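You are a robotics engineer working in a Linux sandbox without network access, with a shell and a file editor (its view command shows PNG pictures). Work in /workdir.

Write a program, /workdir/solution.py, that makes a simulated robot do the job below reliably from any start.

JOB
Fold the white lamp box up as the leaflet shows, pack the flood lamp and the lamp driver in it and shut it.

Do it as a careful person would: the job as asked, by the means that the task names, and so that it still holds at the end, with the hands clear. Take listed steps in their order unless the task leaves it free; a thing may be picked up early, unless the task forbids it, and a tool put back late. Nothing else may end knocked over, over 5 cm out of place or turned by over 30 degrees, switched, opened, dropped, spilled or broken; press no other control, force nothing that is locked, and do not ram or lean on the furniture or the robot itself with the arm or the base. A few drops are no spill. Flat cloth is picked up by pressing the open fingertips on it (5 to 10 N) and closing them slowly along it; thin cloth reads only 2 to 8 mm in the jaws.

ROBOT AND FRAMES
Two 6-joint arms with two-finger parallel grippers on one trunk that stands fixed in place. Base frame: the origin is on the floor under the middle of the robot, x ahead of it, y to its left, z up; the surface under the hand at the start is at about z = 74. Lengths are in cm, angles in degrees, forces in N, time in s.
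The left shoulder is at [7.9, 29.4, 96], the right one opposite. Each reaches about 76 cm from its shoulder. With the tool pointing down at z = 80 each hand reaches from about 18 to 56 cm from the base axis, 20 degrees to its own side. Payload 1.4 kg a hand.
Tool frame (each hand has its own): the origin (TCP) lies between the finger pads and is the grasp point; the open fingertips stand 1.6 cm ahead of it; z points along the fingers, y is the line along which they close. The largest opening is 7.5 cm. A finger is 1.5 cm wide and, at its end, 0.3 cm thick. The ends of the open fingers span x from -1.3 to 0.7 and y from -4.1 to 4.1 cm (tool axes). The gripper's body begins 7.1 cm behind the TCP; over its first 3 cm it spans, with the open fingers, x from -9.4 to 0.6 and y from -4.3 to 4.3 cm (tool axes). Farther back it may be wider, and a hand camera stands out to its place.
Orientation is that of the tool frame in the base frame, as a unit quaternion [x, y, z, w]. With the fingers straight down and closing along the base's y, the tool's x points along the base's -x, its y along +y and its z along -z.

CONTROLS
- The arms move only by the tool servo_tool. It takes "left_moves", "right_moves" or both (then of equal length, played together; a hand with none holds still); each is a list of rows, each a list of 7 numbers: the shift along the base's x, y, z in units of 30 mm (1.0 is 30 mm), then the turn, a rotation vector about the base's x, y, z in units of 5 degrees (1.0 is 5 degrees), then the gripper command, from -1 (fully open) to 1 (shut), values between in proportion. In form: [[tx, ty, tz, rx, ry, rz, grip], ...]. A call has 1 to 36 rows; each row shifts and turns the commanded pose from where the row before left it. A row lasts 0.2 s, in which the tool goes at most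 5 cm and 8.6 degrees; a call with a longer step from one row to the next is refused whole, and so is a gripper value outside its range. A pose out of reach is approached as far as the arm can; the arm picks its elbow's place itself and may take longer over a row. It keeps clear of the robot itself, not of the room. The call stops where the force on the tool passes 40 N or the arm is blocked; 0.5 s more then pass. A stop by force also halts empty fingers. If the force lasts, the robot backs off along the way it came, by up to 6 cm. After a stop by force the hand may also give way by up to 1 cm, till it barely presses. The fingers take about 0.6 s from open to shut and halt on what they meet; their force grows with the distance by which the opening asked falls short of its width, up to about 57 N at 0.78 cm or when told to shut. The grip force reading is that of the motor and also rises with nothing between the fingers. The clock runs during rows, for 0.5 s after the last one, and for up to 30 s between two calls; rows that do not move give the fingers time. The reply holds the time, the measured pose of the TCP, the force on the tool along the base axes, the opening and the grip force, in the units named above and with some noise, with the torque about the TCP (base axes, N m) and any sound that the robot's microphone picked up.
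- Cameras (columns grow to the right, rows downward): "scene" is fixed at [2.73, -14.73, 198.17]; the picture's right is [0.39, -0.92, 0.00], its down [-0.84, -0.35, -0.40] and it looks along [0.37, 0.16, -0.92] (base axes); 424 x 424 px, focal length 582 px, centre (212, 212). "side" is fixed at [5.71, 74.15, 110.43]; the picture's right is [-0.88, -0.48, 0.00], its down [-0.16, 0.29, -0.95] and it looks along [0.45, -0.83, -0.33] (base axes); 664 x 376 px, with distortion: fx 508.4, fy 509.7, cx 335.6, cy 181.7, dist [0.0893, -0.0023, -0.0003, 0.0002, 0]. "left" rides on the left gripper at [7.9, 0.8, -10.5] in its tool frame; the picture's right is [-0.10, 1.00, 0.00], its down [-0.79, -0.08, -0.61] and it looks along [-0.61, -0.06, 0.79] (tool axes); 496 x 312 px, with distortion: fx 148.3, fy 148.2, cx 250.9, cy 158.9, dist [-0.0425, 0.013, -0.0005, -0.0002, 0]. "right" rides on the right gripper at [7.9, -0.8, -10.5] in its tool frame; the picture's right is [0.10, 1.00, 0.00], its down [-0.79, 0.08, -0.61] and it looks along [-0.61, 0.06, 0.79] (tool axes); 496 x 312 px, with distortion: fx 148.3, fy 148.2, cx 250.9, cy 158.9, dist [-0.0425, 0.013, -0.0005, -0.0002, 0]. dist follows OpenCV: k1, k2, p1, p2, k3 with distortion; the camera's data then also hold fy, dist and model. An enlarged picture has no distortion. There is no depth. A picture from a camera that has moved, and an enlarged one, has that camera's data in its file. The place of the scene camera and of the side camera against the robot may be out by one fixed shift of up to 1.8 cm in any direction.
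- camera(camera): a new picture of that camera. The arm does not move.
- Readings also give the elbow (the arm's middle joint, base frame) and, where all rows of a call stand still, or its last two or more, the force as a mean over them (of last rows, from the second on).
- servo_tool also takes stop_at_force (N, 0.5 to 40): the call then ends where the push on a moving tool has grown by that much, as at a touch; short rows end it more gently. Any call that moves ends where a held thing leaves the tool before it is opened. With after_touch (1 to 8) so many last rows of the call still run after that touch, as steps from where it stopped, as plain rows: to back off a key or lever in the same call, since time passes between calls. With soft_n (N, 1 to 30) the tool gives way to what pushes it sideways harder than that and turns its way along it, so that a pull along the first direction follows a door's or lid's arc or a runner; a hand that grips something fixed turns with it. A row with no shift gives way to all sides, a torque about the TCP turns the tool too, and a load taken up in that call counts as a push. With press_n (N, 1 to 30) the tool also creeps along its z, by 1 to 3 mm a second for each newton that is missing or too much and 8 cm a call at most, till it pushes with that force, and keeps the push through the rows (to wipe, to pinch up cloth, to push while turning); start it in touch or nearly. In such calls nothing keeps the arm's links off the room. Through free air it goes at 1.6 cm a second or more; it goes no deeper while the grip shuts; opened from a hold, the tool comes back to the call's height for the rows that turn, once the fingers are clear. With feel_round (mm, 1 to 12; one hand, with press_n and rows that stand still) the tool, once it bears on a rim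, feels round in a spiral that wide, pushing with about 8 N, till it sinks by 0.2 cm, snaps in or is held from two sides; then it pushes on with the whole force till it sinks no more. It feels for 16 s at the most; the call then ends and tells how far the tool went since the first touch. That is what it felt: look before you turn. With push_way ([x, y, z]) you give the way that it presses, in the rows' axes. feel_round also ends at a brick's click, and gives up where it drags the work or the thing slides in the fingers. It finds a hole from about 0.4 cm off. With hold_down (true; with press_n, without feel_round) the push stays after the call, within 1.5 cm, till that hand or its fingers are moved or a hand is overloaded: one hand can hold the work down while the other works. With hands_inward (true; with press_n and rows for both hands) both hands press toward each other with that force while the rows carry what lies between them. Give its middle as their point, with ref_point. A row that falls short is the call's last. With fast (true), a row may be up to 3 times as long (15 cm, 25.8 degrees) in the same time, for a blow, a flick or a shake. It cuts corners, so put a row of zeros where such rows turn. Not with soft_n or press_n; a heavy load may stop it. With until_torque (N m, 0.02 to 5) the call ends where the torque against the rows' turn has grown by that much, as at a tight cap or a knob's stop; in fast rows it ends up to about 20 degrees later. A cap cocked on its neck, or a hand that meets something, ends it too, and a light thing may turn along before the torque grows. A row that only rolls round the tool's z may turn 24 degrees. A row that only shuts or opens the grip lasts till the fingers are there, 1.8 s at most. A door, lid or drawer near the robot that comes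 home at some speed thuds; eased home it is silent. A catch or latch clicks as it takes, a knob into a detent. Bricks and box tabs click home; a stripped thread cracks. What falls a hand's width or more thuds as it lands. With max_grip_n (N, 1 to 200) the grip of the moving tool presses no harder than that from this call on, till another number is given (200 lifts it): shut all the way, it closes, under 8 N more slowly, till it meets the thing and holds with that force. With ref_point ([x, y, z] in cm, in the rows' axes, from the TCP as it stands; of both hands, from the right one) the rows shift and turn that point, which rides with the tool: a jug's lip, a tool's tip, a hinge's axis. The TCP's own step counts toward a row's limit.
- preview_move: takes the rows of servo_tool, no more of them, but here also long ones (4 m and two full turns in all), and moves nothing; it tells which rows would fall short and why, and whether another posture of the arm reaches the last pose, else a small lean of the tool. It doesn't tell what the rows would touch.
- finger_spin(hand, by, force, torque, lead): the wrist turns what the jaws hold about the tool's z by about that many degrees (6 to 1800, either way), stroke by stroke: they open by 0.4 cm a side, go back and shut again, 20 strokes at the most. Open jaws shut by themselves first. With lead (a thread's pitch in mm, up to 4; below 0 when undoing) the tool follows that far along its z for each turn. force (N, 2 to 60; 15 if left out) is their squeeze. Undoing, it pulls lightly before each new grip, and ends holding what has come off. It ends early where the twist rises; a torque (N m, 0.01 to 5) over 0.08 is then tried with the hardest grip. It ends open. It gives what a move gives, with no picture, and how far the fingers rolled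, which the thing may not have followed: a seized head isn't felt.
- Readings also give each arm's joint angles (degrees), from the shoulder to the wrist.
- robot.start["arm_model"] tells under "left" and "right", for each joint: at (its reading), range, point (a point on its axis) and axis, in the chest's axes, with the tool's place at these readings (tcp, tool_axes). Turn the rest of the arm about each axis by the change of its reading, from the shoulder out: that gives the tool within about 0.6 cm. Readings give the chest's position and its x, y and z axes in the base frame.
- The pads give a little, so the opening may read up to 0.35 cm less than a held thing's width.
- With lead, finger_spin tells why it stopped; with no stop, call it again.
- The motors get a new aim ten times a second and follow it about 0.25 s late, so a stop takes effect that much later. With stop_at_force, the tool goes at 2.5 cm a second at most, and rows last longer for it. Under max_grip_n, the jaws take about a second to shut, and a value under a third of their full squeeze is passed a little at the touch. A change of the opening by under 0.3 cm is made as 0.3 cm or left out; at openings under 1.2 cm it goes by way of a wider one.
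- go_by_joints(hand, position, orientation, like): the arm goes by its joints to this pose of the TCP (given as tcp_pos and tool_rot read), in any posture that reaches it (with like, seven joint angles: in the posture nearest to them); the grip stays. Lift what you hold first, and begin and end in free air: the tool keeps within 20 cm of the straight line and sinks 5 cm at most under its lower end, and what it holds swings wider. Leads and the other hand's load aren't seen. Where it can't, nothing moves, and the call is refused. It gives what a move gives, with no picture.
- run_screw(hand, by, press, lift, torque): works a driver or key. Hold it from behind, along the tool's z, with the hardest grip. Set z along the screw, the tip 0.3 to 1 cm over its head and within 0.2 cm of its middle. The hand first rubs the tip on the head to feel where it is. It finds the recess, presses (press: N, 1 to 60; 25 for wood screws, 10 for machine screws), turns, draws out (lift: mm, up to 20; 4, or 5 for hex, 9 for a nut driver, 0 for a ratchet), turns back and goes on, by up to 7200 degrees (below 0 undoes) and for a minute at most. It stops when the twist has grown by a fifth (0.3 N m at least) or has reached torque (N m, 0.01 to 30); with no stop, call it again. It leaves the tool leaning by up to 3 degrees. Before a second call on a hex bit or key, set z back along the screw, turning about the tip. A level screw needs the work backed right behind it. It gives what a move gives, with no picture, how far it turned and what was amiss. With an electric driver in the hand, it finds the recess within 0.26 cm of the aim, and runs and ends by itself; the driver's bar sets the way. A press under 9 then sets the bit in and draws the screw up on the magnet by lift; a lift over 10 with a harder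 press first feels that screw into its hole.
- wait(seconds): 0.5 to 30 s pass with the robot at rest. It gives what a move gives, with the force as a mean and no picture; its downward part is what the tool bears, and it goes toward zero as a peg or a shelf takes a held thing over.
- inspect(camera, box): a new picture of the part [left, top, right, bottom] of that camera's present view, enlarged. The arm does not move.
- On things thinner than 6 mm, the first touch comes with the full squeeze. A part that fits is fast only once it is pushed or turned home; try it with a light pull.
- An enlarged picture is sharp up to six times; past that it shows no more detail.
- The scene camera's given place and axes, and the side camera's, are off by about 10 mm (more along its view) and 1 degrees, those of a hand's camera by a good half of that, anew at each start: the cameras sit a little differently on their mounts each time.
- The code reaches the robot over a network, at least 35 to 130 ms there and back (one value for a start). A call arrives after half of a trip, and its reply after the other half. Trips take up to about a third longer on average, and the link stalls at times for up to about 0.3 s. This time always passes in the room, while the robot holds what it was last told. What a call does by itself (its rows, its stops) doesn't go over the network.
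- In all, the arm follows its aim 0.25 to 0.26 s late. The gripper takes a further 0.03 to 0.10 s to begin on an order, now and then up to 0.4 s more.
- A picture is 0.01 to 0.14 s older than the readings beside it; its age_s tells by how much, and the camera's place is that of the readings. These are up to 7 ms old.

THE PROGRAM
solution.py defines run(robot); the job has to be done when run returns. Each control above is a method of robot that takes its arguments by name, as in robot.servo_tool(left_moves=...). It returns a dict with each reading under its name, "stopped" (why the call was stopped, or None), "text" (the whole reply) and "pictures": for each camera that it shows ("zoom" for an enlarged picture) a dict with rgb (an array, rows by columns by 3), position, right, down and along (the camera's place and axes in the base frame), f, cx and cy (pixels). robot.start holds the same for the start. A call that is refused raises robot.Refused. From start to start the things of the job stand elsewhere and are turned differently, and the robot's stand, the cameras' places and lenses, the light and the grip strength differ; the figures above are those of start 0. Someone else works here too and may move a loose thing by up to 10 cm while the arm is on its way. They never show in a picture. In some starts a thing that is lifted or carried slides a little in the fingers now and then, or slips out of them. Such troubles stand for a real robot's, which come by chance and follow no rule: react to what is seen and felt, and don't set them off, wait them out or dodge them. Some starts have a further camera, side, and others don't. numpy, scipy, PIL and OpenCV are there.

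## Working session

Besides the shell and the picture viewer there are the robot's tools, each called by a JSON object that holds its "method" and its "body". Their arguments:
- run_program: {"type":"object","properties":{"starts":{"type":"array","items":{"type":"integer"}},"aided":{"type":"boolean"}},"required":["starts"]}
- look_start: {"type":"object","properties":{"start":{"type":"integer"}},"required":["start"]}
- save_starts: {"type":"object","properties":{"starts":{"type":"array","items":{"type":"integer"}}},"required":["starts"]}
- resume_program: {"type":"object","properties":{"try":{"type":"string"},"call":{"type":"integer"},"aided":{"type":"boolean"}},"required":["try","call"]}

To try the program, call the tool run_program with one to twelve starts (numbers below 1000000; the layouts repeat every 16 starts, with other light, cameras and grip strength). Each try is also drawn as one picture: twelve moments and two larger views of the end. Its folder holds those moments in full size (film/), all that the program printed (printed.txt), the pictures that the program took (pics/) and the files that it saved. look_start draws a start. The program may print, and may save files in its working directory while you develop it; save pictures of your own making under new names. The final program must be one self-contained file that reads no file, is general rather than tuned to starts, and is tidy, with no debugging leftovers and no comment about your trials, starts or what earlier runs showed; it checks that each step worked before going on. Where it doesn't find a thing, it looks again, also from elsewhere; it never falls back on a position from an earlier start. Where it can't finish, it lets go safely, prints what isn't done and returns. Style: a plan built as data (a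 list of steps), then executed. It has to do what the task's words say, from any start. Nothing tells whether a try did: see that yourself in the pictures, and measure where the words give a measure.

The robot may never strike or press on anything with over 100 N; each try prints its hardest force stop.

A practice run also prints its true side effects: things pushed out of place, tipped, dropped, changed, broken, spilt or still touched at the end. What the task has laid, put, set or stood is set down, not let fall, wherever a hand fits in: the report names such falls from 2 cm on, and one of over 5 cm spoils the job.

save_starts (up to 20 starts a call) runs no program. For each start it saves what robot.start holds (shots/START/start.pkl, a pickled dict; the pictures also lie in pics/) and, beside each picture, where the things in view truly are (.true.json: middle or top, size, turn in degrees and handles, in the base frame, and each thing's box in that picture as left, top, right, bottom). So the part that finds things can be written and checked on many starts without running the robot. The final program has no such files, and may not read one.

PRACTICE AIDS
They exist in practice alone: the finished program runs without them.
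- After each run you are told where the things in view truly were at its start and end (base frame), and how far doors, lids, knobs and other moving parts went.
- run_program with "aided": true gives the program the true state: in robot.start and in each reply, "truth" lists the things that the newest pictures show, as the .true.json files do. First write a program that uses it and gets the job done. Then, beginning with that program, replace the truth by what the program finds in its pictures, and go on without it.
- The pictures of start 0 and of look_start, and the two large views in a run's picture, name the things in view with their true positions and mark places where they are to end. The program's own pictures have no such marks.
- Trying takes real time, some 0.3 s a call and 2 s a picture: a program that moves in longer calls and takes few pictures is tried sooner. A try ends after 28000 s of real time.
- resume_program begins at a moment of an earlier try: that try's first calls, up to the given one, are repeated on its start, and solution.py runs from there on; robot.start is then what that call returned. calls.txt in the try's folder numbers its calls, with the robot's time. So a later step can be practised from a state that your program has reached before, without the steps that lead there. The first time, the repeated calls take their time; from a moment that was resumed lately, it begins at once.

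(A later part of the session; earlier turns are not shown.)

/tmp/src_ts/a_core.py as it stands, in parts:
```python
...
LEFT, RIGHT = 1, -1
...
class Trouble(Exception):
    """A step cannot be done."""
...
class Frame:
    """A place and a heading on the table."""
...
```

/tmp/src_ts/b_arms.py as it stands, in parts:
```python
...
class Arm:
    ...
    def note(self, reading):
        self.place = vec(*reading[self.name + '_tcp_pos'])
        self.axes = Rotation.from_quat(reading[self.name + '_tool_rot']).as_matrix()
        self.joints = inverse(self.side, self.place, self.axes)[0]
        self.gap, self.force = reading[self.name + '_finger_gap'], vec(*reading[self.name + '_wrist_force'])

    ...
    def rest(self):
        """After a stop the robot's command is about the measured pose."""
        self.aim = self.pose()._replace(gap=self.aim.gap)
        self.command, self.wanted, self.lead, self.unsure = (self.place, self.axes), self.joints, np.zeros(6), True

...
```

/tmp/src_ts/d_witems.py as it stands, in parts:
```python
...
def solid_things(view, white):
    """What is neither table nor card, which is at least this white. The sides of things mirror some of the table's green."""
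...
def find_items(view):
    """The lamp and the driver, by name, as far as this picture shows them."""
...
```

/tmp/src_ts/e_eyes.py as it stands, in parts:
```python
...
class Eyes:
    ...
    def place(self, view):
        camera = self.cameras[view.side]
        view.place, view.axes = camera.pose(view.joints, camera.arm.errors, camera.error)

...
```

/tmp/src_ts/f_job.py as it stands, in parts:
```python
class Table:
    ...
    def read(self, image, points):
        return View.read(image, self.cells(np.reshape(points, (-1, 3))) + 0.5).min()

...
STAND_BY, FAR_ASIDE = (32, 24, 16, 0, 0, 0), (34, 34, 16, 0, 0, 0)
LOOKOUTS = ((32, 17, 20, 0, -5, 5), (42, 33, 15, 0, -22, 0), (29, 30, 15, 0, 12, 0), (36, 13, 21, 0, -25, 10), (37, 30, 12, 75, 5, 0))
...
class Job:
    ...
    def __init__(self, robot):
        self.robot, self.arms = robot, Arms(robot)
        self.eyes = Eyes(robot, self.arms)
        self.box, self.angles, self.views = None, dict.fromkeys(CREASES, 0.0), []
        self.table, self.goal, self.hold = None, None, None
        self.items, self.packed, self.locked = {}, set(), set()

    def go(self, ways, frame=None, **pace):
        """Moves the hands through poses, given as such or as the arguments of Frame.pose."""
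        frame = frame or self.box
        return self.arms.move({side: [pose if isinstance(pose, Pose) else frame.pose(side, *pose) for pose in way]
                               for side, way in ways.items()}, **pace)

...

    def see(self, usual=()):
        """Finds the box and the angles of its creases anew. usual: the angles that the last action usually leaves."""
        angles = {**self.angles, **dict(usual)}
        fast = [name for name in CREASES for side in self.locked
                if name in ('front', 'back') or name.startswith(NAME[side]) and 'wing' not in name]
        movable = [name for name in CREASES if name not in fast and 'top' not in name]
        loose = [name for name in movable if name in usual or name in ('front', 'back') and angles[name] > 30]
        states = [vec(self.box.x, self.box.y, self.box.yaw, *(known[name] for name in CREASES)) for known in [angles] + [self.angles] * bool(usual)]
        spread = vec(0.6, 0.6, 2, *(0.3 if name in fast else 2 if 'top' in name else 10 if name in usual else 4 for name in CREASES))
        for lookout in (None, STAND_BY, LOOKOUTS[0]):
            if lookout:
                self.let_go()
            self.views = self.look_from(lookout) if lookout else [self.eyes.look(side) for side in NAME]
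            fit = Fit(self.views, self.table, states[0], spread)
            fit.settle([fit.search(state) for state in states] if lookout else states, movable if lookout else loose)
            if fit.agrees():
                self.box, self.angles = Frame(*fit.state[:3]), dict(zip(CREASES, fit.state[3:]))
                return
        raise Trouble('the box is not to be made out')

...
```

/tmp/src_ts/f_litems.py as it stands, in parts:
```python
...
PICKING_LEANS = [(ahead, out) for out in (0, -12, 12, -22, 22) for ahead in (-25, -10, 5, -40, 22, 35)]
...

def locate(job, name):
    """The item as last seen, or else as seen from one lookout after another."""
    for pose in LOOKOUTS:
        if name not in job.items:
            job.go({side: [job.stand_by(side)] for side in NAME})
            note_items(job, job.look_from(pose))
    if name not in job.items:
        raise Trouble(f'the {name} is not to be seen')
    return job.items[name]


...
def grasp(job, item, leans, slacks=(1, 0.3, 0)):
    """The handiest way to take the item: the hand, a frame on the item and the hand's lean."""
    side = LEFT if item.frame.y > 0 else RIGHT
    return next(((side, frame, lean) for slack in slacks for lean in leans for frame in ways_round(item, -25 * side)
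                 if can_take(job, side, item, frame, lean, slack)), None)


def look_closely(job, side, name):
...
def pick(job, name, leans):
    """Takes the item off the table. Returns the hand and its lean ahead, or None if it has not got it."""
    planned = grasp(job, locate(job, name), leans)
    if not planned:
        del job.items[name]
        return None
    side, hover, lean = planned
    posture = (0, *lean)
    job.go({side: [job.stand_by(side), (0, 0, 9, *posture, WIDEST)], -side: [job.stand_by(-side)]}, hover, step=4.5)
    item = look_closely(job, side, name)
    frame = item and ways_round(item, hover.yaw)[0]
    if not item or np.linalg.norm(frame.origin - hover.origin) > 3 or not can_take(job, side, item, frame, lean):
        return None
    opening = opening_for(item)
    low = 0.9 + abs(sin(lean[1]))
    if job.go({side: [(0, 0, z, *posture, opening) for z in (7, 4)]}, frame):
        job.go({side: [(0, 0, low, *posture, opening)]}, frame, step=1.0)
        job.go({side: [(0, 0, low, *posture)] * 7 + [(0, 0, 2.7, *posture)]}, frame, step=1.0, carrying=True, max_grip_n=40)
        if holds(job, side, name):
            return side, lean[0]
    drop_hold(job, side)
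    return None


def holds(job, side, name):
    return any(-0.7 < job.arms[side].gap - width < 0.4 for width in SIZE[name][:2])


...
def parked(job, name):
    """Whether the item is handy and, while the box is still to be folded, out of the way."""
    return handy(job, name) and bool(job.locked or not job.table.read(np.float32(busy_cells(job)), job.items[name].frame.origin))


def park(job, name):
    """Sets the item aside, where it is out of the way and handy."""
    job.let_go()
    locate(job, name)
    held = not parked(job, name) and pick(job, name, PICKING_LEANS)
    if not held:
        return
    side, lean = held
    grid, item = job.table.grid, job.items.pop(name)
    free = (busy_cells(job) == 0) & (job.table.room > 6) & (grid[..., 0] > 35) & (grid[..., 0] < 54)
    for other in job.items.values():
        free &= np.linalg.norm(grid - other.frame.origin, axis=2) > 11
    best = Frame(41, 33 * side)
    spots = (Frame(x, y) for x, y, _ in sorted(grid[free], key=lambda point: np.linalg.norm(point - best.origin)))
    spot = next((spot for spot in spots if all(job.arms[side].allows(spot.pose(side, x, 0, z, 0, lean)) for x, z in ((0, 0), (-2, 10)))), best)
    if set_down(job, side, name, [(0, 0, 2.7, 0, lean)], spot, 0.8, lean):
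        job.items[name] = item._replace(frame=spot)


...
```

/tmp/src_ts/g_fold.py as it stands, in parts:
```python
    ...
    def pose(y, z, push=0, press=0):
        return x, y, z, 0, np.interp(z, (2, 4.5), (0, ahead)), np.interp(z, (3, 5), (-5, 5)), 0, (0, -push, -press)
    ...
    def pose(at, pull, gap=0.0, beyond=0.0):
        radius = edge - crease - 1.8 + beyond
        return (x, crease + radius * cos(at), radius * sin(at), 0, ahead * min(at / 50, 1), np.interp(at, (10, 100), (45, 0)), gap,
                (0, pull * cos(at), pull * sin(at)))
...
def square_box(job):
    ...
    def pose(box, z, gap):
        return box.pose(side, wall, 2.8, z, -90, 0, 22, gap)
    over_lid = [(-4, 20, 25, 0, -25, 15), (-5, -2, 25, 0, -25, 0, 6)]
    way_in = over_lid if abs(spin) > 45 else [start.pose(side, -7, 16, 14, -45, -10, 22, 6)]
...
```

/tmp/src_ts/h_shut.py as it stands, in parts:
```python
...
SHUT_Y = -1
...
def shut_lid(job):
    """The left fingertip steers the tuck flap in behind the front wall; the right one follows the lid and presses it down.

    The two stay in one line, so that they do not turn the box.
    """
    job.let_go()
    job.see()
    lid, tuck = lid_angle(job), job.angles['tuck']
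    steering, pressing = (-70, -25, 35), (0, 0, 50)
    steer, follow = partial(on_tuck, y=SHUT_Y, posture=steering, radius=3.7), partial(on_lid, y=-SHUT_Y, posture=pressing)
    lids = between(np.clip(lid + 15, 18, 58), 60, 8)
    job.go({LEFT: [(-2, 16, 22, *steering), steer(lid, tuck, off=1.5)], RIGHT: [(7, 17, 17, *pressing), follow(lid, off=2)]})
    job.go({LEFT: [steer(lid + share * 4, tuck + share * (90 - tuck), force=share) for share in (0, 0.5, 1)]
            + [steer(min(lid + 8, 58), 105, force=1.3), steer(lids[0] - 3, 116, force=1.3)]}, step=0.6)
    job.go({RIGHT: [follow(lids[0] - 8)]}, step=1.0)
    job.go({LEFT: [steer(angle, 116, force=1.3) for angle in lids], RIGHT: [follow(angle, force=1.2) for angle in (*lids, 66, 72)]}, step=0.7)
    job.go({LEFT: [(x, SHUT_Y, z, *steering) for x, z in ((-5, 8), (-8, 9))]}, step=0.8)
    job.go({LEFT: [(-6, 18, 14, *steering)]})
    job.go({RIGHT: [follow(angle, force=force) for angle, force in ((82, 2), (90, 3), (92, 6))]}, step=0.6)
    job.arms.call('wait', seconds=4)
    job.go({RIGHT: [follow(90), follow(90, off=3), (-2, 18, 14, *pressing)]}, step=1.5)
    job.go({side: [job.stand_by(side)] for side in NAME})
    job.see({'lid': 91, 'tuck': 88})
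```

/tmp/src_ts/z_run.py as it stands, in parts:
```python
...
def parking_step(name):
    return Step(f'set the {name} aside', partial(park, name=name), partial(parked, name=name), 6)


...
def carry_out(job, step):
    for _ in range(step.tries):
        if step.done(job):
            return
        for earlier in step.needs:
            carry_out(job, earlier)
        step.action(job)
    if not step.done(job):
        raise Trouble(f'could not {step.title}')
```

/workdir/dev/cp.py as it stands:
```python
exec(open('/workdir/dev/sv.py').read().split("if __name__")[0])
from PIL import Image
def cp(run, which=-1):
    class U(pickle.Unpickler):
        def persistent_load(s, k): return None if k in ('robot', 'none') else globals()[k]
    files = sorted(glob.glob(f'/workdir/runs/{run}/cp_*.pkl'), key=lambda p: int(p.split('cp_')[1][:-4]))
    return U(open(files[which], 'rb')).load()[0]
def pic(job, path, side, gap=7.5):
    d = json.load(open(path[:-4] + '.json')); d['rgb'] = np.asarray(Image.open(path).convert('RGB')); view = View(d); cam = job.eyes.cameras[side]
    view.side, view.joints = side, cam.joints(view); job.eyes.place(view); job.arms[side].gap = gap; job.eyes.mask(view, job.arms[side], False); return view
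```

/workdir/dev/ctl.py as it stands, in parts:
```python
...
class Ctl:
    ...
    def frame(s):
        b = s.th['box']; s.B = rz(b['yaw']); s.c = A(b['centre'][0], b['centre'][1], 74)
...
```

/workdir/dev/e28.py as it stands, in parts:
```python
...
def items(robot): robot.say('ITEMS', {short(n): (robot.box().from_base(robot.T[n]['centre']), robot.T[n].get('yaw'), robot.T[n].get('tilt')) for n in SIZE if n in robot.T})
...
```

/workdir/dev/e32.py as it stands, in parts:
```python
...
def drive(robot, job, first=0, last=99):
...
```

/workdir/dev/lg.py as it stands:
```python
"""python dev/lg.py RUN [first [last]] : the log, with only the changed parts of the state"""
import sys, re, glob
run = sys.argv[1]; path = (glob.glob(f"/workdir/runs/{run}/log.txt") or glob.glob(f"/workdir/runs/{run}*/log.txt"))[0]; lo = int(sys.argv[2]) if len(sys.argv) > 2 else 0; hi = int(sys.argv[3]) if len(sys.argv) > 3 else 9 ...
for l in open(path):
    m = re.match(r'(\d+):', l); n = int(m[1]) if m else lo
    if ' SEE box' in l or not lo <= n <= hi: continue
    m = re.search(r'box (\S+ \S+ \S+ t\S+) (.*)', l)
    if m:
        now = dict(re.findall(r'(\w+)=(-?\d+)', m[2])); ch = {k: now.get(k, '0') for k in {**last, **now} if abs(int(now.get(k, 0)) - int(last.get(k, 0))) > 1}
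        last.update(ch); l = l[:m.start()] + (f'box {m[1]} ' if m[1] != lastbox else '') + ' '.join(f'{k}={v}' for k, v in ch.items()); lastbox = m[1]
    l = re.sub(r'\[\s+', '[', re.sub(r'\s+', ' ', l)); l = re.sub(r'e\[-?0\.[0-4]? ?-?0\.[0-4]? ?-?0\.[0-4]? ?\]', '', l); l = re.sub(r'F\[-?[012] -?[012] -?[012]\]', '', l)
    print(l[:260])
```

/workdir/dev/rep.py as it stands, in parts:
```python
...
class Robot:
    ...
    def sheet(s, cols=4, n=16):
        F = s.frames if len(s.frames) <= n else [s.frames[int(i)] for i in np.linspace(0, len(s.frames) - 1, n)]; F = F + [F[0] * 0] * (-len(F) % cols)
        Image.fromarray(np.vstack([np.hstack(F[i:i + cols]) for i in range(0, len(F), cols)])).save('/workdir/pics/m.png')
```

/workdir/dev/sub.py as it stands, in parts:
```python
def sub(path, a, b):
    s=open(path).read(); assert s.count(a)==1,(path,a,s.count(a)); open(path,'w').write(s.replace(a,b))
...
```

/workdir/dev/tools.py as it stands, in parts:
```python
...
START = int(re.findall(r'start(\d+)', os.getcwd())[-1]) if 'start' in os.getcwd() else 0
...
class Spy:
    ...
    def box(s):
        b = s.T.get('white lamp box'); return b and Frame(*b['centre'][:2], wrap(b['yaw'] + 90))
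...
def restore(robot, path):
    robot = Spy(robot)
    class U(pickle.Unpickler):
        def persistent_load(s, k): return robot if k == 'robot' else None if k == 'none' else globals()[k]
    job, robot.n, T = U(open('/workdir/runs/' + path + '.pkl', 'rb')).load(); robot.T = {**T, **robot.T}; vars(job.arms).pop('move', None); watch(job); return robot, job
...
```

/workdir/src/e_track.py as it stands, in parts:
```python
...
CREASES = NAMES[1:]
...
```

```bash
cd /workdir; python dev/lg.py 054_start124 71 108 | cut -c1-200; N=$(grep "DO 18" runs/054_start124/log.txt | head -1 | cut -d: -f1); python dev/lg.py 054_start124 $((N-12)) $((N+42)) | cut -c1-220
```

```text
71:79s CP after 3 box 35.8 3.9 -87 t0 
71:79s DO 4 lift the end of the lid 
73:82s l[1.5 -0.2 7.1] r[29.1 -0.2 8.8] 
74:84s l[1.6 -0.6 1.1]e[-0.6 -0.1 0.1] 
75:86s l[0.9 -0.7 -0.7]e[-0.7 0.6 -0.9]F[0 -2 12] 
77:86s SAW (35.1,3.8,-88.0) err -0.2 0.0 -0.1 0.001/0.91 
78:88s r[28.2 -0.1 1. ] 
79:90s r[28.1 0. -0.3]F[0 -1 11] 
80:95s r[26.6 0.2 -0.2]e[0.2 0.6 -0.2]F[-1 -13 5] 
81:97s r[21.8 -0. 4.6]e[-0. 0.7 0.1] box 35.9 4.5 -88 t0 
82:99s r[29.6 -0.2 4.7] 
84:99s SAW (35.1,4.3,-88.3) err -0.3 -0.0 0.6 0.002/0.82 
84:99s DO 4 lift the end of the lid 
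85:104s r[28.1 -0.3 1. ] 
86:106s r[28. -0. -0.3]F[-1 -1 12] 
87:110s r[26.6 0.3 -0.2]e[0.3 0.7 -0.2]F[-1 -13 6] 
88:113s r[21.7 0.2 4.8]e[0.2 0.8 0.3] tuck=10
89:114s r[29.4 0.1 5. ] 
91:114s SAW (35.1,4.3,-88.4) err -0.3 -0.0 0.5 0.002/0.82 
91:114s DO 4 lift the end of the lid 
92:119s r[28.1 -0.5 0.8]e[-0.5 0.1 -0.2] 
93:121s r[28. 0. -0.3]F[0 -1 11] 
94:125s r[26.7 0.2 -0.2]e[0.2 0.5 -0.2]F[-3 -14 5] 
95:128s r[22.3 0.2 4.6] tuck=81
96:129s r[29.5 -0.1 4.9] tuck=38
98:129s SAW (35.1,4.4,-88.5) err -0.3 0.1 0.4 0.002/0.81 
98:129s DO 5 raise the back wall 
99:133s r[24.3 -0.1 2.5] 
100:135s r[24.1 0.3 2.7]e[0.3 0.6 0.4] tuck=44
101:142s r[17. 0.3 16.2]e[0.3 -0.5 -0.1] box 35.7 4.1 -89 t0 tuck=17 back=50 lid=2
102:144s r[18.9 0.3 20.2]e[0.3 -0. 0.6] tuck=4 back=44 lid=0
104:144s SAW (35.0,4.0,-90.0) err -0.2 0.1 -0.1 0.002/0.82 
104:144s DO 6 raise the front wall 
105:150s l[-7.8 0.5 8.8]e[0.5 0.1 -0.2] 
106:154s r[1.7 0.4 5.6] l[-15.2 2.4 8.9] 
107:155s r[1.6 0.4 0.9] 
108:157s r[1.6 0.5 -0. ]F[0 1 14] 
189:375s r[-2.2 -18.9 1.9] box 40.8 -0.1 0 t0 front=90 back=92 tuck=4 lfe=95 lbe=92 rfe=97 rbe=86 ri=30
190:377s r[-1.9 -18.2 2.6]e[0.1 0.9 0.3]F[0 0 5] ri=42
191:381s r[-3. -15.2 8.6]e[-1. -0.3 -0.4] box 40.5 -0.2 -2 t9 back=81 ri=24 ro=41 rt=3
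192:384s r[-1.2 -16.9 12.8]e[0.8 0.3 0.6] box 40.4 -0.2 -2 t0 front=85 ri=17 rt=1
194:384s SAW (39.2,-0.3,-2.8) err -0.6 0.2 0.1 0.000/0.74 
194:384s DO 17 crease the top of the right side wall 
195:389s r[-1.9 -15.3 3.9] 
196:392s r[-1.2 -6.4 7.7]e[0.5 0.2 0.7]F[-2 -1 3] rfe=102 rbe=96 ri=56 ro=91 rt=15
197:395s r[-2. -6. 5.5]e[-0.2 0.6 -0.6]F[3 -1 20] rfe=97 rbe=92 ri=48 rt=74
199:401s r[-1.6 -10.9 8.9] box 40.4 -0.2 -3 t0 rfe=95 rbe=86 ri=44 ro=51 rt=46
201:401s SAW (39.3,-0.3,-2.8) err -0.5 0.1 1.0 0.000/0.82 
201:401s DO 18 roll the right side wall over the ears 
202:406s r[-1.6 -7.5 5. ] rbe=88 ro=82
203:410s r[-1.4 -7.8 2.9] rfe=90 rbe=90 ri=86 ro=89 rt=81
204:412s r[-1.3 -8.4 3. ]F[3 2 -2] ri=108 rt=72
205:413s r[-1.3 -8.4 3. ]F[3 3 0] 
206:415s r[-1.7 -8.4 2.7]F[2 1 16] 
207:416s r[-1.9 -8.6 2.5]e[-0.3 -0.2 -0.5]F[1 2 17] 
208:418s r[-2.1 -8.6 2.4]e[-0.4 -0.2 -0.6]F[3 2 20] ri=105 rt=76
210:422s r[-1.2 -8.2 3. ]e[0.5 0.2 0.2] ri=94 rt=66
211:426s r[-3. -21.9 13.9] rbe=86 rt=46
213:426s SAW (39.3,-0.3,-2.8) err -0.5 0.2 1.1 ro-37 ri-34 0.000/0.79 
213:426s DO 18 roll the right side wall over the ears 
214:431s r[-1.6 -7.5 5.1] rbe=88 ri=63 ro=83
215:435s r[-1.6 -7.9 2.8] ri=98 ro=89 rt=72
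216:437s r[-1.5 -8.4 3. ]F[3 2 0] rbe=90 ri=109
217:438s r[-1.5 -8.4 3. ]F[3 2 0] 
218:440s r[-1.9 -8.5 2.6]F[0 1 13] 
219:441s r[-2. -8.6 2.5]e[-0.3 -0.2 -0.5]F[2 2 17] 
220:442s r[-2.2 -8.7 2.3]e[-0.5 -0.3 -0.7]F[1 2 21] ri=102 rt=79
222:447s r[-1.4 -8.4 2.9] back=83 ri=99 rt=81
223:450s r[-3.2 -21.5 13.9] 
225:450s SAW (39.3,-0.3,-2.8) err -0.5 0.2 1.1 ri+7 0.000/0.77 
225:450s DO 19 lock the right side wall 
226:457s r[-1.8 -6.6 8.1] 
227:459s TEXT heard: click 
227:459s r[-2.4 -6.8 5.4]e[-0.7 -0.2 -0.7]F[-3 -2 26] ri=91 rt=88
229:466s r[-1.8 -11.1 8.6] front=88 back=88 ri=85 rt=94
230:468s r[-2.7 -21.2 14.2] 
232:468s SAW (39.3,-0.2,-2.8) err -0.5 0.2 1.1 0.002/0.78 
232:468s CP after 19 
232:468s DO 22 lift the end of the left side wall 
233:474s l[-4. 21.5 14. ] 
234:477s r[-1.5 -3.8 4.5]e[-0.5 -0.2 -0.5] l[-3.2 21.4 14. ] 
235:479s r[-0.6 -3.9 0.9] 
236:481s r[-0.7 -4. 0. ]F[-1 1 12] 
238:481s SAW (39.3,-0.5,-3.6) err -0.5 -0.0 0.3 0.005/0.71 
239:484s l[-2.7 22.7 0.8] 
240:486s l[-2.7 22.6 -0.5]e[-0.2 -0. -0.5]F[0 0 9] 
241:490s l[-2.5 21.2 -0.3]F[-1 13 5] 
242:493s l[-2.4 16.3 5.1] box 40.4 -0.4 -2 t0 lt=10 li=72
243:495s l[-2.4 24. 4.9] lt=0 li=34
```

```bash
cd /workdir; export OMP_NUM_THREADS=1; cat > /tmp/ed.py <<'EOF'
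exec(open('dev/sub.py').read())
sub('src/h_shut.py', '''    job.go({LEFT: [(-2, 16, 22, *steering), steer(lid, tuck, off=1.5)], RIGHT: [(7, 17, 17, *pressing), follow(lid, off=2)]})
''', '''    over_lid = [follow(lid, y=y, radius=radius, off=2.5) for y, radius in ((12, 12), (4, 11.5), (-SHUT_Y, 10))]
    job.go({LEFT: [(-2, 16, 22, *steering)], RIGHT: [(5, 19, 18, *pressing), *over_lid, follow(lid, off=2)]})
    job.go({LEFT: [steer(lid, tuck, off=1.5)]})
''')
sub('src/g_fold.py', '''        return box.pose(side, wall, 2.8, z, -90, 0, 22, gap)
''', '''        return box.pose(side, wall, 2.8, z, -90, -12 * (job.angles['tuck'] > 30), 22, gap)
''')
sub('src/f_job.py', '''    def see(self, usual=()):
        """Finds the box and the angles of its creases anew. usual: the angles that the last action usually leaves."""
        angles = {**self.angles, **dict(usual)}
''', '''    def see(self, usual=(), from_here=True):
        """Finds the box and the angles of its creases anew. usual: the angles that the last action usually leaves."""
        self.usual, angles = usual, {**self.angles, **dict(usual)}
''')
sub('src/f_job.py', "for lookout in (None, STAND_BY, LOOKOUTS[0]):", "for lookout in [None] * from_here + [STAND_BY, LOOKOUTS[0]]:")
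sub('src/f_job.py', "self.box, self.angles, self.views = None, dict.fromkeys(CREASES, 0.0), []", "self.box, self.angles, self.usual, self.views = None, dict.fromkeys(CREASES, 0.0), (), []")
sub('src/z_run.py', '''    if not step.done(job):
        raise Trouble''', '''    if job.usual and not step.done(job):
        job.see(job.usual, from_here=False)
    if not step.done(job):
        raise Trouble''')
EOF
python /tmp/ed.py; cat > dev/e34.py <<'EOF'
exec(open('/workdir/dev/e32.py').read())
def fresh(robot, path, n=None):
    start = robot.start; robot, job = restore(robot, path); job.usual = getattr(job, 'usual', ())
    ahead = job.table.bare | (job.table.grid[..., 0] < job.table.edge + 20) | (np.abs(job.table.grid[..., 1]) > 40)
    job.table.room_ahead = cv2.distanceTransform(np.uint8(ahead), cv2.DIST_L2, 5)
    if n:
        robot.n = n; job.hold = None
        for a in job.arms.values(): a.note(start); a.aim = a.pose(); a.rest()
    return robot, job
def run(robot):
    if START == 140: robot, job = fresh(robot, '054_start140/cp_56'); drive(robot, job, 1, 4)
    if START == 108: robot, job = fresh(robot, '054_start108/cp_150'); drive(robot, job, 2, 4)
    if START == 127:
        robot, job = fresh(robot, '054_start127/cp_304', 320); job.box = Frame(37.9, 5.8, 16.3); job.see(); drive(robot, job, 32)
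    if START == 104: robot, job = fresh(robot, '054_start104/cp_300'); job.see({'tuck': 65}, from_here=False); drive(robot, job, 30)
EOF
python dev/build.py e34; cat dev/build.py; tail -2 runs/054_start140/calls.txt runs/054_start108/calls.txt runs/054_start104/calls.txt
```

```text
"""python dev/build.py [experiment] : solution.py = src parts (+ dev tools + experiment)"""
import sys, glob
parts = sorted(glob.glob('/workdir/src/*.py'))
if len(sys.argv) > 1: parts = [p for p in parts if 'zz_' not in p] + ['/workdir/dev/tools.py', f'/workdir/dev/{sys.argv[1]}.py']
open('/workdir/solution.py', 'w').write('\n\n\n'.join(open(p).read().strip('\n') for p in parts) + '\n')
compile(open('/workdir/solution.py').read(), 'solution.py', 'exec')tail: option used in invalid context -- 2
```

{"method": "resume_program", "body": {"try": "054_start140", "call": 56, "aided": true}}

```text
start 140: the program ran to its end; ended at 80 s after 44 calls; force stops 0; side effects: none; picture: runs/055_start140/film.png
truly, at the start (base frame, cm): white lamp box middle [27.2, -3.7, 74.1], turned -135.0 degrees; flood lamp middle [20.9, 25.4, 75.2], turned -16.0 degrees; white lamp box inside top [27.5, -4.0, 74.2], turned -135.0 degrees; lamp driver middle [24.5, -43.1, 74.9], turned 148.0 degrees; white lamp box right lid wing middle [31.8, -22.3, 74.1], turned to 0.0 degrees (shut 90.0, open 0.0); white lamp box right back ear middle [25.5, -16.9, 74.1], turned to 0.0 degrees (shut 90.0, open 0.0); white lamp box left front ear middle [28.9, 9.5, 74.1], turned to -0.0 degrees (shut 90.0, open 0.0); white lamp box front wall middle [21.4, 2.0, 74.1], turned to 0.0 degrees (shut 90.0, open 0.0); white lamp box left outer wall middle [35.4, 4.6, 74.1], turned to -0.0 degrees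 (shut 90.0, open 0.0); white lamp box lid middle [38.8, -15.1, 74.1], turned to -0.0 degrees (shut 90.0, open 0.0); white lamp box left wall top middle [37.8, 7.0, 74.1], turned to -0.0 degrees (shut 90.0, open 0.0); white lamp box tuck flap middle [44.3, -20.6, 74.1], turned to -0.0 degrees (shut 90.0, open 0.0); white lamp box back wall middle [33.1, -9.5, 74.1], turned to -0.0 degrees (shut 90.0, open 0.0); white lamp box left inner wall middle [40.1, 9.3, 74.1], turned to -0.0 degrees (shut 90.0, open 0.0); white lamp box right wall top middle [16.7, -14.4, 74.1], turned to -0.0 degrees (shut 90.0, open 0.0); white lamp box right outer wall middle [19.0, -12.0, 74.1], turned to -0.0 degrees (shut 90.0, open 0.0)
truly, at the end (base frame, cm): white lamp box middle [27.2, -3.7, 74.1], turned -135.0 degrees; flood lamp middle [20.9, 25.4, 75.2], turned -16.0 degrees; white lamp box inside top [27.5, -4.0, 74.2], turned -135.0 degrees; lamp driver middle [19.1, -41.5, 74.9], turned 146.0 degrees; white lamp box right lid wing middle [31.8, -22.3, 74.1], turned to 0.0 degrees (shut 90.0, open 0.0); white lamp box tuck flap middle [44.3, -20.6, 74.1], turned to -0.0 degrees (shut 90.0, open 0.0); white lamp box lid middle [38.8, -15.1, 74.1], turned to -0.0 degrees (shut 90.0, open 0.0); white lamp box right back ear middle [25.5, -16.9, 74.1], turned to 0.0 degrees (shut 90.0, open 0.0); white lamp box back wall middle [33.1, -9.5, 74.1], turned to -0.0 degrees (shut 90.0, open 0.0); white lamp box left inner wall middle [40.1, 9.3, 74.1], turned to -0.0 degrees (shut 90.0, open 0.0); white lamp box left front ear middle [28.9, 9.5, 74.1], turned to -0.0 degrees (shut 90.0, open 0.0); white lamp box left lid wing middle [45.9, -8.0, 74.1], turned to 0.0 degrees (shut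 90.0, open 0.0); white lamp box left wall top middle [37.8, 7.0, 74.1], turned to -0.0 degrees (shut 90.0, open 0.0); red plug middle [32.2, 54.6, 74.6], turned -90.0 degrees; white lamp box right outer wall middle [19.0, -12.0, 74.1], turned to -0.0 degrees (shut 90.0, open 0.0); white lamp box left outer wall middle [35.4, 4.6, 74.1], turned to -0.0 degrees (shut 90.0, open 0.0)
truly, parts that move: white lamp box right lid wing turns from 90 (shut) to 0 (open) degrees: 0 at the start, 0 to 0 on the way, 0 at the end; white lamp box right back ear turns from 90 (shut) to 0 (open) degrees: 0 at the start, 0 to 0 on the way, 0 at the end; white lamp box left front ear turns from 90 (shut) to 0 (open) degrees: -0 at the start, -0 to -0 on the way, -0 at the end; white lamp box front wall turns from 90 (shut) to 0 (open) degrees: 0 at the start, 0 to 0 on the way, 0 at the end; white lamp box left outer wall turns from 90 (shut) to 0 (open) degrees: -0 at the start, -0 to -0 on the way, -0 at the end; white lamp box lid turns from 90 (shut) to 0 (open) degrees: -0 at the start, -0 to -0 on the way, -0 at the end; white lamp box left wall top turns from 90 (shut) to 0 (open) degrees: -0 at the start, -0 to -0 on the way, -0 at the end; white lamp box tuck flap turns from 90 (shut) to 0 (open) degrees: -0 at the start, -0 to -0 on the way, -0 at the end
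```

```bash
cd /workdir; cat runs/055_start140/log.txt | cut -c1-220; ls runs/055_start140/pics | grep png | tr '\n' ' '
```

```text
56:0s DO 1 set the lamp driver aside
57:47s   l[-15.9  23.2  15.9]e[-0.  -0.1 -0.1]F[-1  0 -1] r[ 18.2 -10.3  15.8]e[ 0.2  0.  -0.2]F[-2  0  0] box 27.2 -3.7 -45 t0 
58:48s   l[-10.7  18.2  20.3]e[ 0.1 -0.3  0.3]F[-1 -1 -2] r[13.2 -5.4 20.1]e[0.1 0.1 0.1]F[ 0  0 -1] box 27.2 -3.7 -45 t0 
61:49s   l[-16.   23.3  16. ]e[-0.  0. -0.]F[-1  1  0] r[ 18.3 -10.6  15.9]e[ 0.1 -0.2 -0.1]F[0 0 1] box 27.2 -3.7 -45 t0 
62:51s   l[-15.5  36.6  15.1]e[-0.3  0.   0.1]F[0 0 0] r[31.6 -9.9 14.9]e[-0.1 -0.1 -0.1]F[0 0 1] box 27.2 -3.7 -45 t0 
65:52s   l[-15.9  23.3  16.3]e[ 0.  -0.1  0.3]F[-1  0  0] r[ 18.1 -10.1  16. ]e[ 0.2  0.3 -0. ]F[-2  0  0] box 27.2 -3.7 -45 t0 
66:53s   l[-22.7  25.3  15.2]e[-0.3  0.2  0.2]F[-2  0 -1] r[ 20.4 -16.9  15. ]e[-0.  -0.1 -0. ]F[-1  0 -1] box 27.2 -3.7 -45 t0 
69:54s   l[-15.9  23.4  16.3]e[0.1 0.1 0.3]F[ 1 -1  0] r[ 18.1 -10.3  16.2]e[0.1 0.1 0.2]F[0 0 0] box 27.2 -3.7 -45 t0 
70:56s   l[-5.3 18.3 21.2]e[-0.1 -0.1  0.2]F[ 2 -1  1] r[12.8  0.2 21.1]e[-0.2  0.3  0.1]F[1 0 0] box 27.2 -3.7 -45 t0 
73:57s   l[-16.1  23.6  16. ]e[0.1 0.3 0. ]F[-1  0  0] r[ 18.1 -10.5  15.8]e[-0.   0.  -0.2]F[-1 -1 -1] box 27.2 -3.7 -45 t0 
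74:60s   l[-16.9  31.2  12. ]e[-0.   0.3 -0. ]F[-2  0 -1] r[ 26.2 -11.2  12. ]e[ 0.1 -0.2  0. ]F[-1  0  0] box 27.2 -3.7 -45 t0 
78:64s   r[ 21.1 -33.    8.8]e[ 0.  -0.2 -0.2]F[-1  1  0] l[-16.   23.   16.2]e[-0.3 -0.2  0.2]F[1 0 1] box 27.2 -3.7 -45 t0 
80:64s DO 1 set the lamp driver aside
81:66s   l[-16.1  23.   16.2]e[-0.3 -0.2  0.2]F[2 0 0] r[ 18.2 -10.1  16.3]e[0.3 0.2 0.3]F[-2 -1  0] box 27.2 -3.7 -45 t0 
82:67s   l[-10.7  18.4  20.5]e[ 0.2 -0.1  0.5]F[ 0  0 -1] r[13.2 -5.4 20.4]e[0.1 0.1 0.4]F[1 1 0] box 27.2 -3.7 -45 t0 
85:69s   l[-15.9  23.5  15.9]e[ 0.2  0.2 -0.1]F[0 1 0] r[ 18.1 -10.5  16. ]e[-0.  0.  0.]F[ 0 -1  1] box 27.2 -3.7 -45 t0 
86:70s   l[-15.5  37.   15. ]e[0.1 0.4 0. ]F[0 0 0] r[31.8 -9.6 15. ]e[ 0.2 -0.1  0. ]F[0 0 1] box 27.2 -3.7 -45 t0 
89:72s   l[-15.5  23.4  16.1]e[ 0.4 -0.2  0.1]F[-2  0 -1] r[ 18.4 -10.3  15.8]e[ 0.3 -0.  -0.2]F[-2  0 -1] box 27.2 -3.7 -45 t0 
90:73s   l[-22.6  25.3  15.2]e[-0.2  0.2  0.2]F[-1  0 -1] r[ 20.4 -17.2  15.1]e[-0.2 -0.3  0.1]F[-2  0  0] box 27.2 -3.7 -45 t0 
93:74s   l[-16.2  23.3  16.3]e[-0.2  0.2  0.3]F[ 1 -1 -1] r[ 18.  -10.6  16.2]e[-0.2 -0.   0.2]F[1 1 0] box 27.2 -3.7 -45 t0 
94:76s   l[-5.3 18.4 21.2]e[ 0.  -0.   0.2]F[ 2 -1  0] r[13.3  0.4 21.2]e[0.4 0.1 0.2]F[0 1 0] box 27.2 -3.7 -45 t0 
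97:77s   l[-16.   23.4  16.2]e[0.1 0.1 0.2]F[-2  0  0] r[ 18.4 -10.5  15.8]e[ 0.1 -0.2 -0.2]F[-1  0 -2] box 27.2 -3.7 -45 t0 
98:80s   l[-16.9  31.1  12.1]e[-0.1  0.2  0.1]F[-1  1  0] r[ 26.1 -11.2  11.8]e[ 0.1 -0.2 -0.2]F[-1  0  0] box 27.2 -3.7 -45 t0 
100:80s FAILED 1 set the lamp driver aside the lamp driver is not to be seen box 27.2 -3.7 -45 t0 
100:80s CP failed box 27.2 -3.7 -45 t0 
064_right.png 068_left.png 069_right.png 072_left.png 073_right.png 077_left.png 078_right.png 081_left.png 082_right.png 086_left.png 087_right.png 091_right.png 092_zoom.png 095_left.png 096_right.png 100_left.png 101_right.png 104_left.png 105_right.png 109_left.png 110_right.png 113_left.png 114_right.png 
```

```bash
cd /workdir; python - <<'EOF'
import cv2, numpy as np
d='runs/055_start140/pics/'
ims=[cv2.imread(d+n+'.png') for n in ('087_right','091_right','092_zoom','114_right','086_left','078_right')]
cv2.imwrite('pics/m.png', np.vstack([np.hstack(ims[:3]),np.hstack(ims[3:])]))
EOF
cat /tmp/ts_054.txt | cut -c1-200
```

```text
(no output)
```

View /workdir/pics/m.png

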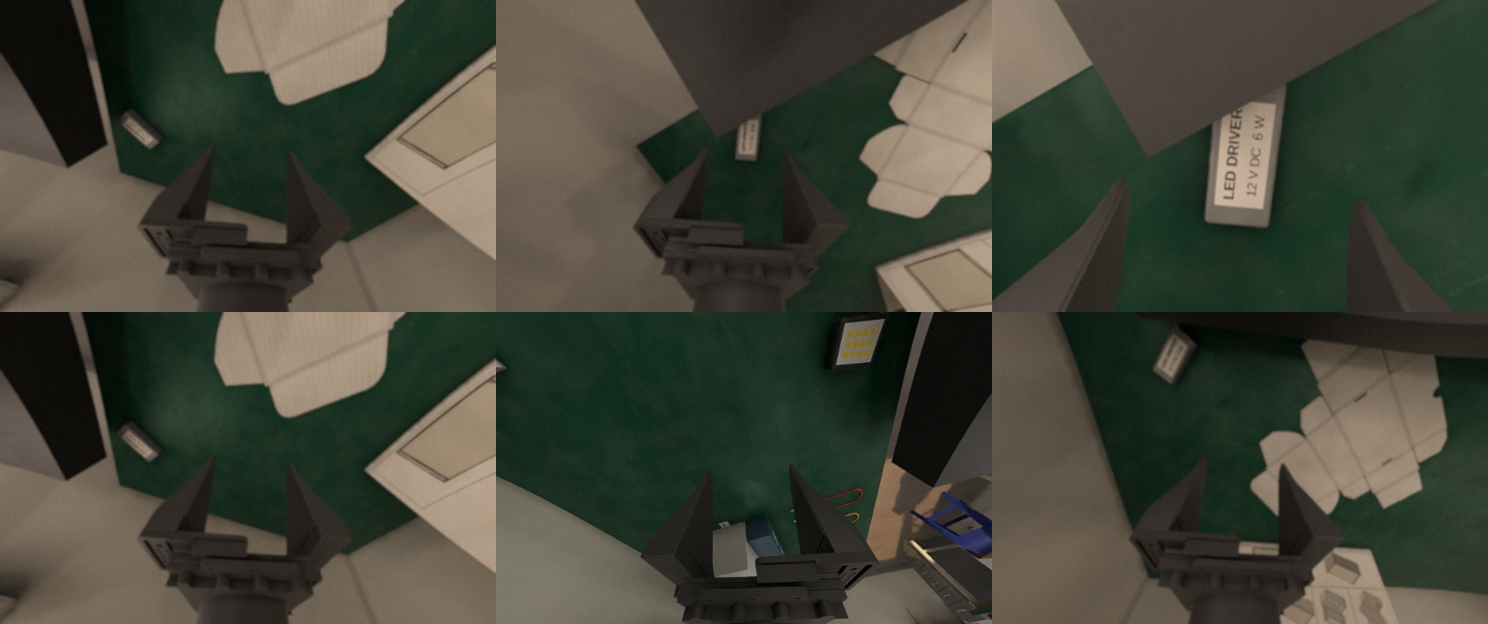

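```bash
cd /workdir; export OMP_NUM_THREADS=1; cat > /tmp/g5.py <<'EOF'
exec(open('/workdir/dev/cp.py').read())
job = cp('055_start140', 0)
ims=[]
for f,side in (('055_start140/pics/087_right',-1),('055_start140/pics/114_right',-1),('055_start140/pics/078_right',-1),('054_start140/pics/044_right',-1),('055_start140/pics/086_left',1),('055_start140/pics/077_left',1)):
    v=pic(job,'/workdir/runs/'+f+'.png',side)
    m=solid_things(v,0.55)
    im=np.clip(v.rgb*2.2,0,255).astype(np.uint8)[...,::-1].copy(); im[m>0]=im[m>0]//2+np.uint8([0,0,120])
    ims.append(im); print(f, {n:(round(i.frame.x,1),round(i.frame.y,1),round(i.misfit,2)) for n,i in find_items(v).items()}, v.place.round(1))
sheet(ims,3)
EOF
python /tmp/g5.py
```

```text
055_start140/pics/087_right {'lamp driver': (18.0, -41.7, np.float32(0.23))} [ 35.3 -22.3  98.2]
055_start140/pics/114_right {} [ 35.3 -22.3  98.1]
055_start140/pics/078_right {} [ 23.3 -30.7 102.7]
054_start140/pics/044_right {} [ 20.2 -42.1  97.4]
055_start140/pics/086_left {} [35.2 22.1 97.6]
055_start140/pics/077_left {'flood lamp': (20.1, 25.8, np.float32(0.05))} [ 22.7  30.7 102.3]
```

View /workdir/pics/m.png

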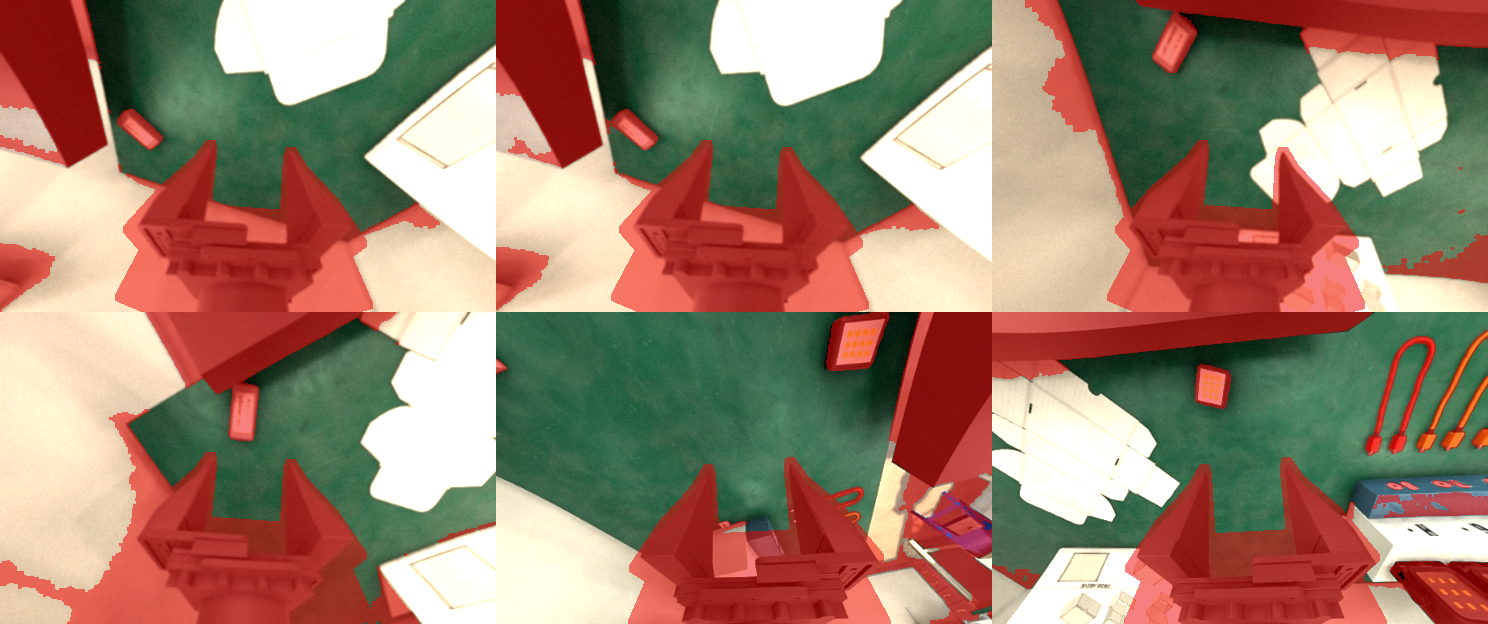

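```bash
cd /workdir; export OMP_NUM_THREADS=1; cat > /tmp/ed.py <<'EOF'
exec(open('dev/sub.py').read())
sub('src/f_litems.py', '''    if name not in job.items:
        raise Trouble(f'the {name} is not to be seen')
    return job.items[name]
''', '''    return job.items.get(name)
''')
sub('src/f_litems.py', '''    """Takes the item off the table. Returns the hand and its lean ahead, or None if it has not got it."""
    planned = grasp(job, locate(job, name), leans)
    if not planned:
        del job.items[name]
        return None
''', '''    """Takes the item off the table. Returns the hand, its lean ahead and the item, or None if it has not got it.

    Close to the robot, whose trunk may hide a part of the item from above, the sighting from farther off has to do.
    """
    seen = locate(job, name)
    planned = seen and grasp(job, seen, leans)
    if not planned:
        job.items.pop(name, None)
        return None
''')
sub('src/f_litems.py', "    item = look_closely(job, side, name)\n", "    item = look_closely(job, side, name) or seen.frame.x < 23 and seen\n")
sub('src/f_litems.py', '''        if holds(job, side, name):
            return side, lean[0]
''', '''        if holds(job, side, name):
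            job.items.pop(name, None)
            return side, lean[0], item
''')
sub('src/f_litems.py', '''    side, lean = held
    grid, item = job.table.grid, job.items.pop(name)
''', '''    (side, lean, item), grid = held, job.table.grid
''')
sub('src/f_litems.py', '''    side, lean = held
    del job.items[name]
''', '''    side, lean, _ = held
''')
sub('src/f_litems.py', '''    locate(job, name)
    held = not parked(job, name) and pick(job, name, PICKING_LEANS)
''', '''    held = locate(job, name) and not parked(job, name) and pick(job, name, PICKING_LEANS)
''')
sub('src/z_run.py', "partial(parked, name=name), 6)", "partial(parked, name=name), 8)")
EOF
python /tmp/ed.py; python dev/build.py e34; cat /tmp/ts_054.txt | cut -c1-200
```

```text
(no output)
```

{"method": "resume_program", "body": {"try": "054_start140", "call": 56, "aided": true}}

```text
start 140: the program ran to its end; ended at 115 s after 57 calls; force stops 0; side effects: none; picture: runs/056_start140/film.png
truly, at the start (base frame, cm): white lamp box middle [27.2, -3.7, 74.1], turned -135.0 degrees; flood lamp middle [20.9, 25.4, 75.2], turned -16.0 degrees; white lamp box inside top [27.5, -4.0, 74.2], turned -135.0 degrees; lamp driver middle [24.5, -43.1, 74.9], turned 148.0 degrees; white lamp box right lid wing middle [31.8, -22.3, 74.1], turned to 0.0 degrees (shut 90.0, open 0.0); white lamp box right back ear middle [25.5, -16.9, 74.1], turned to 0.0 degrees (shut 90.0, open 0.0); white lamp box left front ear middle [28.9, 9.5, 74.1], turned to -0.0 degrees (shut 90.0, open 0.0); white lamp box front wall middle [21.4, 2.0, 74.1], turned to 0.0 degrees (shut 90.0, open 0.0); white lamp box left outer wall middle [35.4, 4.6, 74.1], turned to -0.0 degrees (shut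 90.0, open 0.0); white lamp box lid middle [38.8, -15.1, 74.1], turned to -0.0 degrees (shut 90.0, open 0.0); white lamp box left wall top middle [37.8, 7.0, 74.1], turned to -0.0 degrees (shut 90.0, open 0.0); white lamp box tuck flap middle [44.3, -20.6, 74.1], turned to -0.0 degrees (shut 90.0, open 0.0); white lamp box back wall middle [33.1, -9.5, 74.1], turned to -0.0 degrees (shut 90.0, open 0.0); white lamp box left inner wall middle [40.1, 9.3, 74.1], turned to -0.0 degrees (shut 90.0, open 0.0); white lamp box right wall top middle [16.7, -14.4, 74.1], turned to -0.0 degrees (shut 90.0, open 0.0); white lamp box right outer wall middle [19.0, -12.0, 74.1], turned to -0.0 degrees (shut 90.0, open 0.0)
truly, at the end (base frame, cm): white lamp box middle [35.7, 4.1, 74.1], turned -178.0 degrees; flood lamp middle [41.7, 33.3, 75.2], turned 2.0 degrees; white lamp box inside top [35.7, 3.7, 74.2], turned -178.0 degrees; lamp driver middle [41.7, -33.8, 74.9], turned 179.0 degrees; white lamp box lid middle [36.4, -12.2, 74.1], turned to 0.0 degrees (shut 90.0, open 0.0); white lamp box front wall middle [35.3, 12.3, 74.1], turned to -0.0 degrees (shut 90.0, open 0.0); white lamp box tuck flap middle [36.7, -19.9, 74.1], turned to 0.2 degrees (shut 90.0, open 0.0); white lamp box right lid wing middle [26.3, -12.7, 74.1], turned to 0.1 degrees (shut 90.0, open 0.0); white lamp box back wall middle [36.0, -4.1, 74.1], turned to -0.0 degrees (shut 90.0, open 0.0); white lamp box left lid wing middle [46.4, -11.8, 74.1], turned to 0.2 degrees (shut 90.0, open 0.0); white lamp box right front ear middle [24.8, 11.7, 74.1], turned to 0.5 degrees (shut 90.0, open 0.0); white lamp box left front ear middle [45.9, 12.6, 74.1], turned to 0.3 degrees (shut 90.0, open 0.0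); white lamp box right back ear middle [25.5, -4.4, 74.1], turned to 0.1 degrees (shut 90.0, open 0.0); white lamp box right outer wall middle [24.0, 3.6, 74.1], turned to -0.0 degrees (shut 90.0, open 0.0); white lamp box left back ear middle [46.6, -3.5, 74.1], turned to 0.1 degrees (shut 90.0, open 0.0); white lamp box left outer wall middle [47.4, 4.6, 74.1], turned to -0.0 degrees (shut 90.0, open 0.0)
truly, parts that move: white lamp box right lid wing turns from 90 (shut) to 0 (open) degrees: 0 at the start, 0 to 0.1 on the way, 0.1 at the end; white lamp box right back ear turns from 90 (shut) to 0 (open) degrees: 0 at the start, 0 to 0.1 on the way, 0.1 at the end; white lamp box left front ear turns from 90 (shut) to 0 (open) degrees: -0 at the start, -0 to 0.3 on the way, 0.3 at the end; white lamp box front wall turns from 90 (shut) to 0 (open) degrees: 0 at the start, 0 to 0 on the way, -0 at the end; white lamp box left outer wall turns from 90 (shut) to 0 (open) degrees: -0 at the start, -0 to 0.1 on the way, -0 at the end; white lamp box lid turns from 90 (shut) to 0 (open) degrees: -0 at the start, -0.1 to -0 on the way, 0 at the end; white lamp box left wall top turns from 90 (shut) to 0 (open) degrees: -0 at the start, -0 to -0 on the way, 0 at the end; white lamp box tuck flap turns from 90 (shut) to 0 (open) degrees: -0 at the start, -0 to 0.2 on the way, 0.2 at the end
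```

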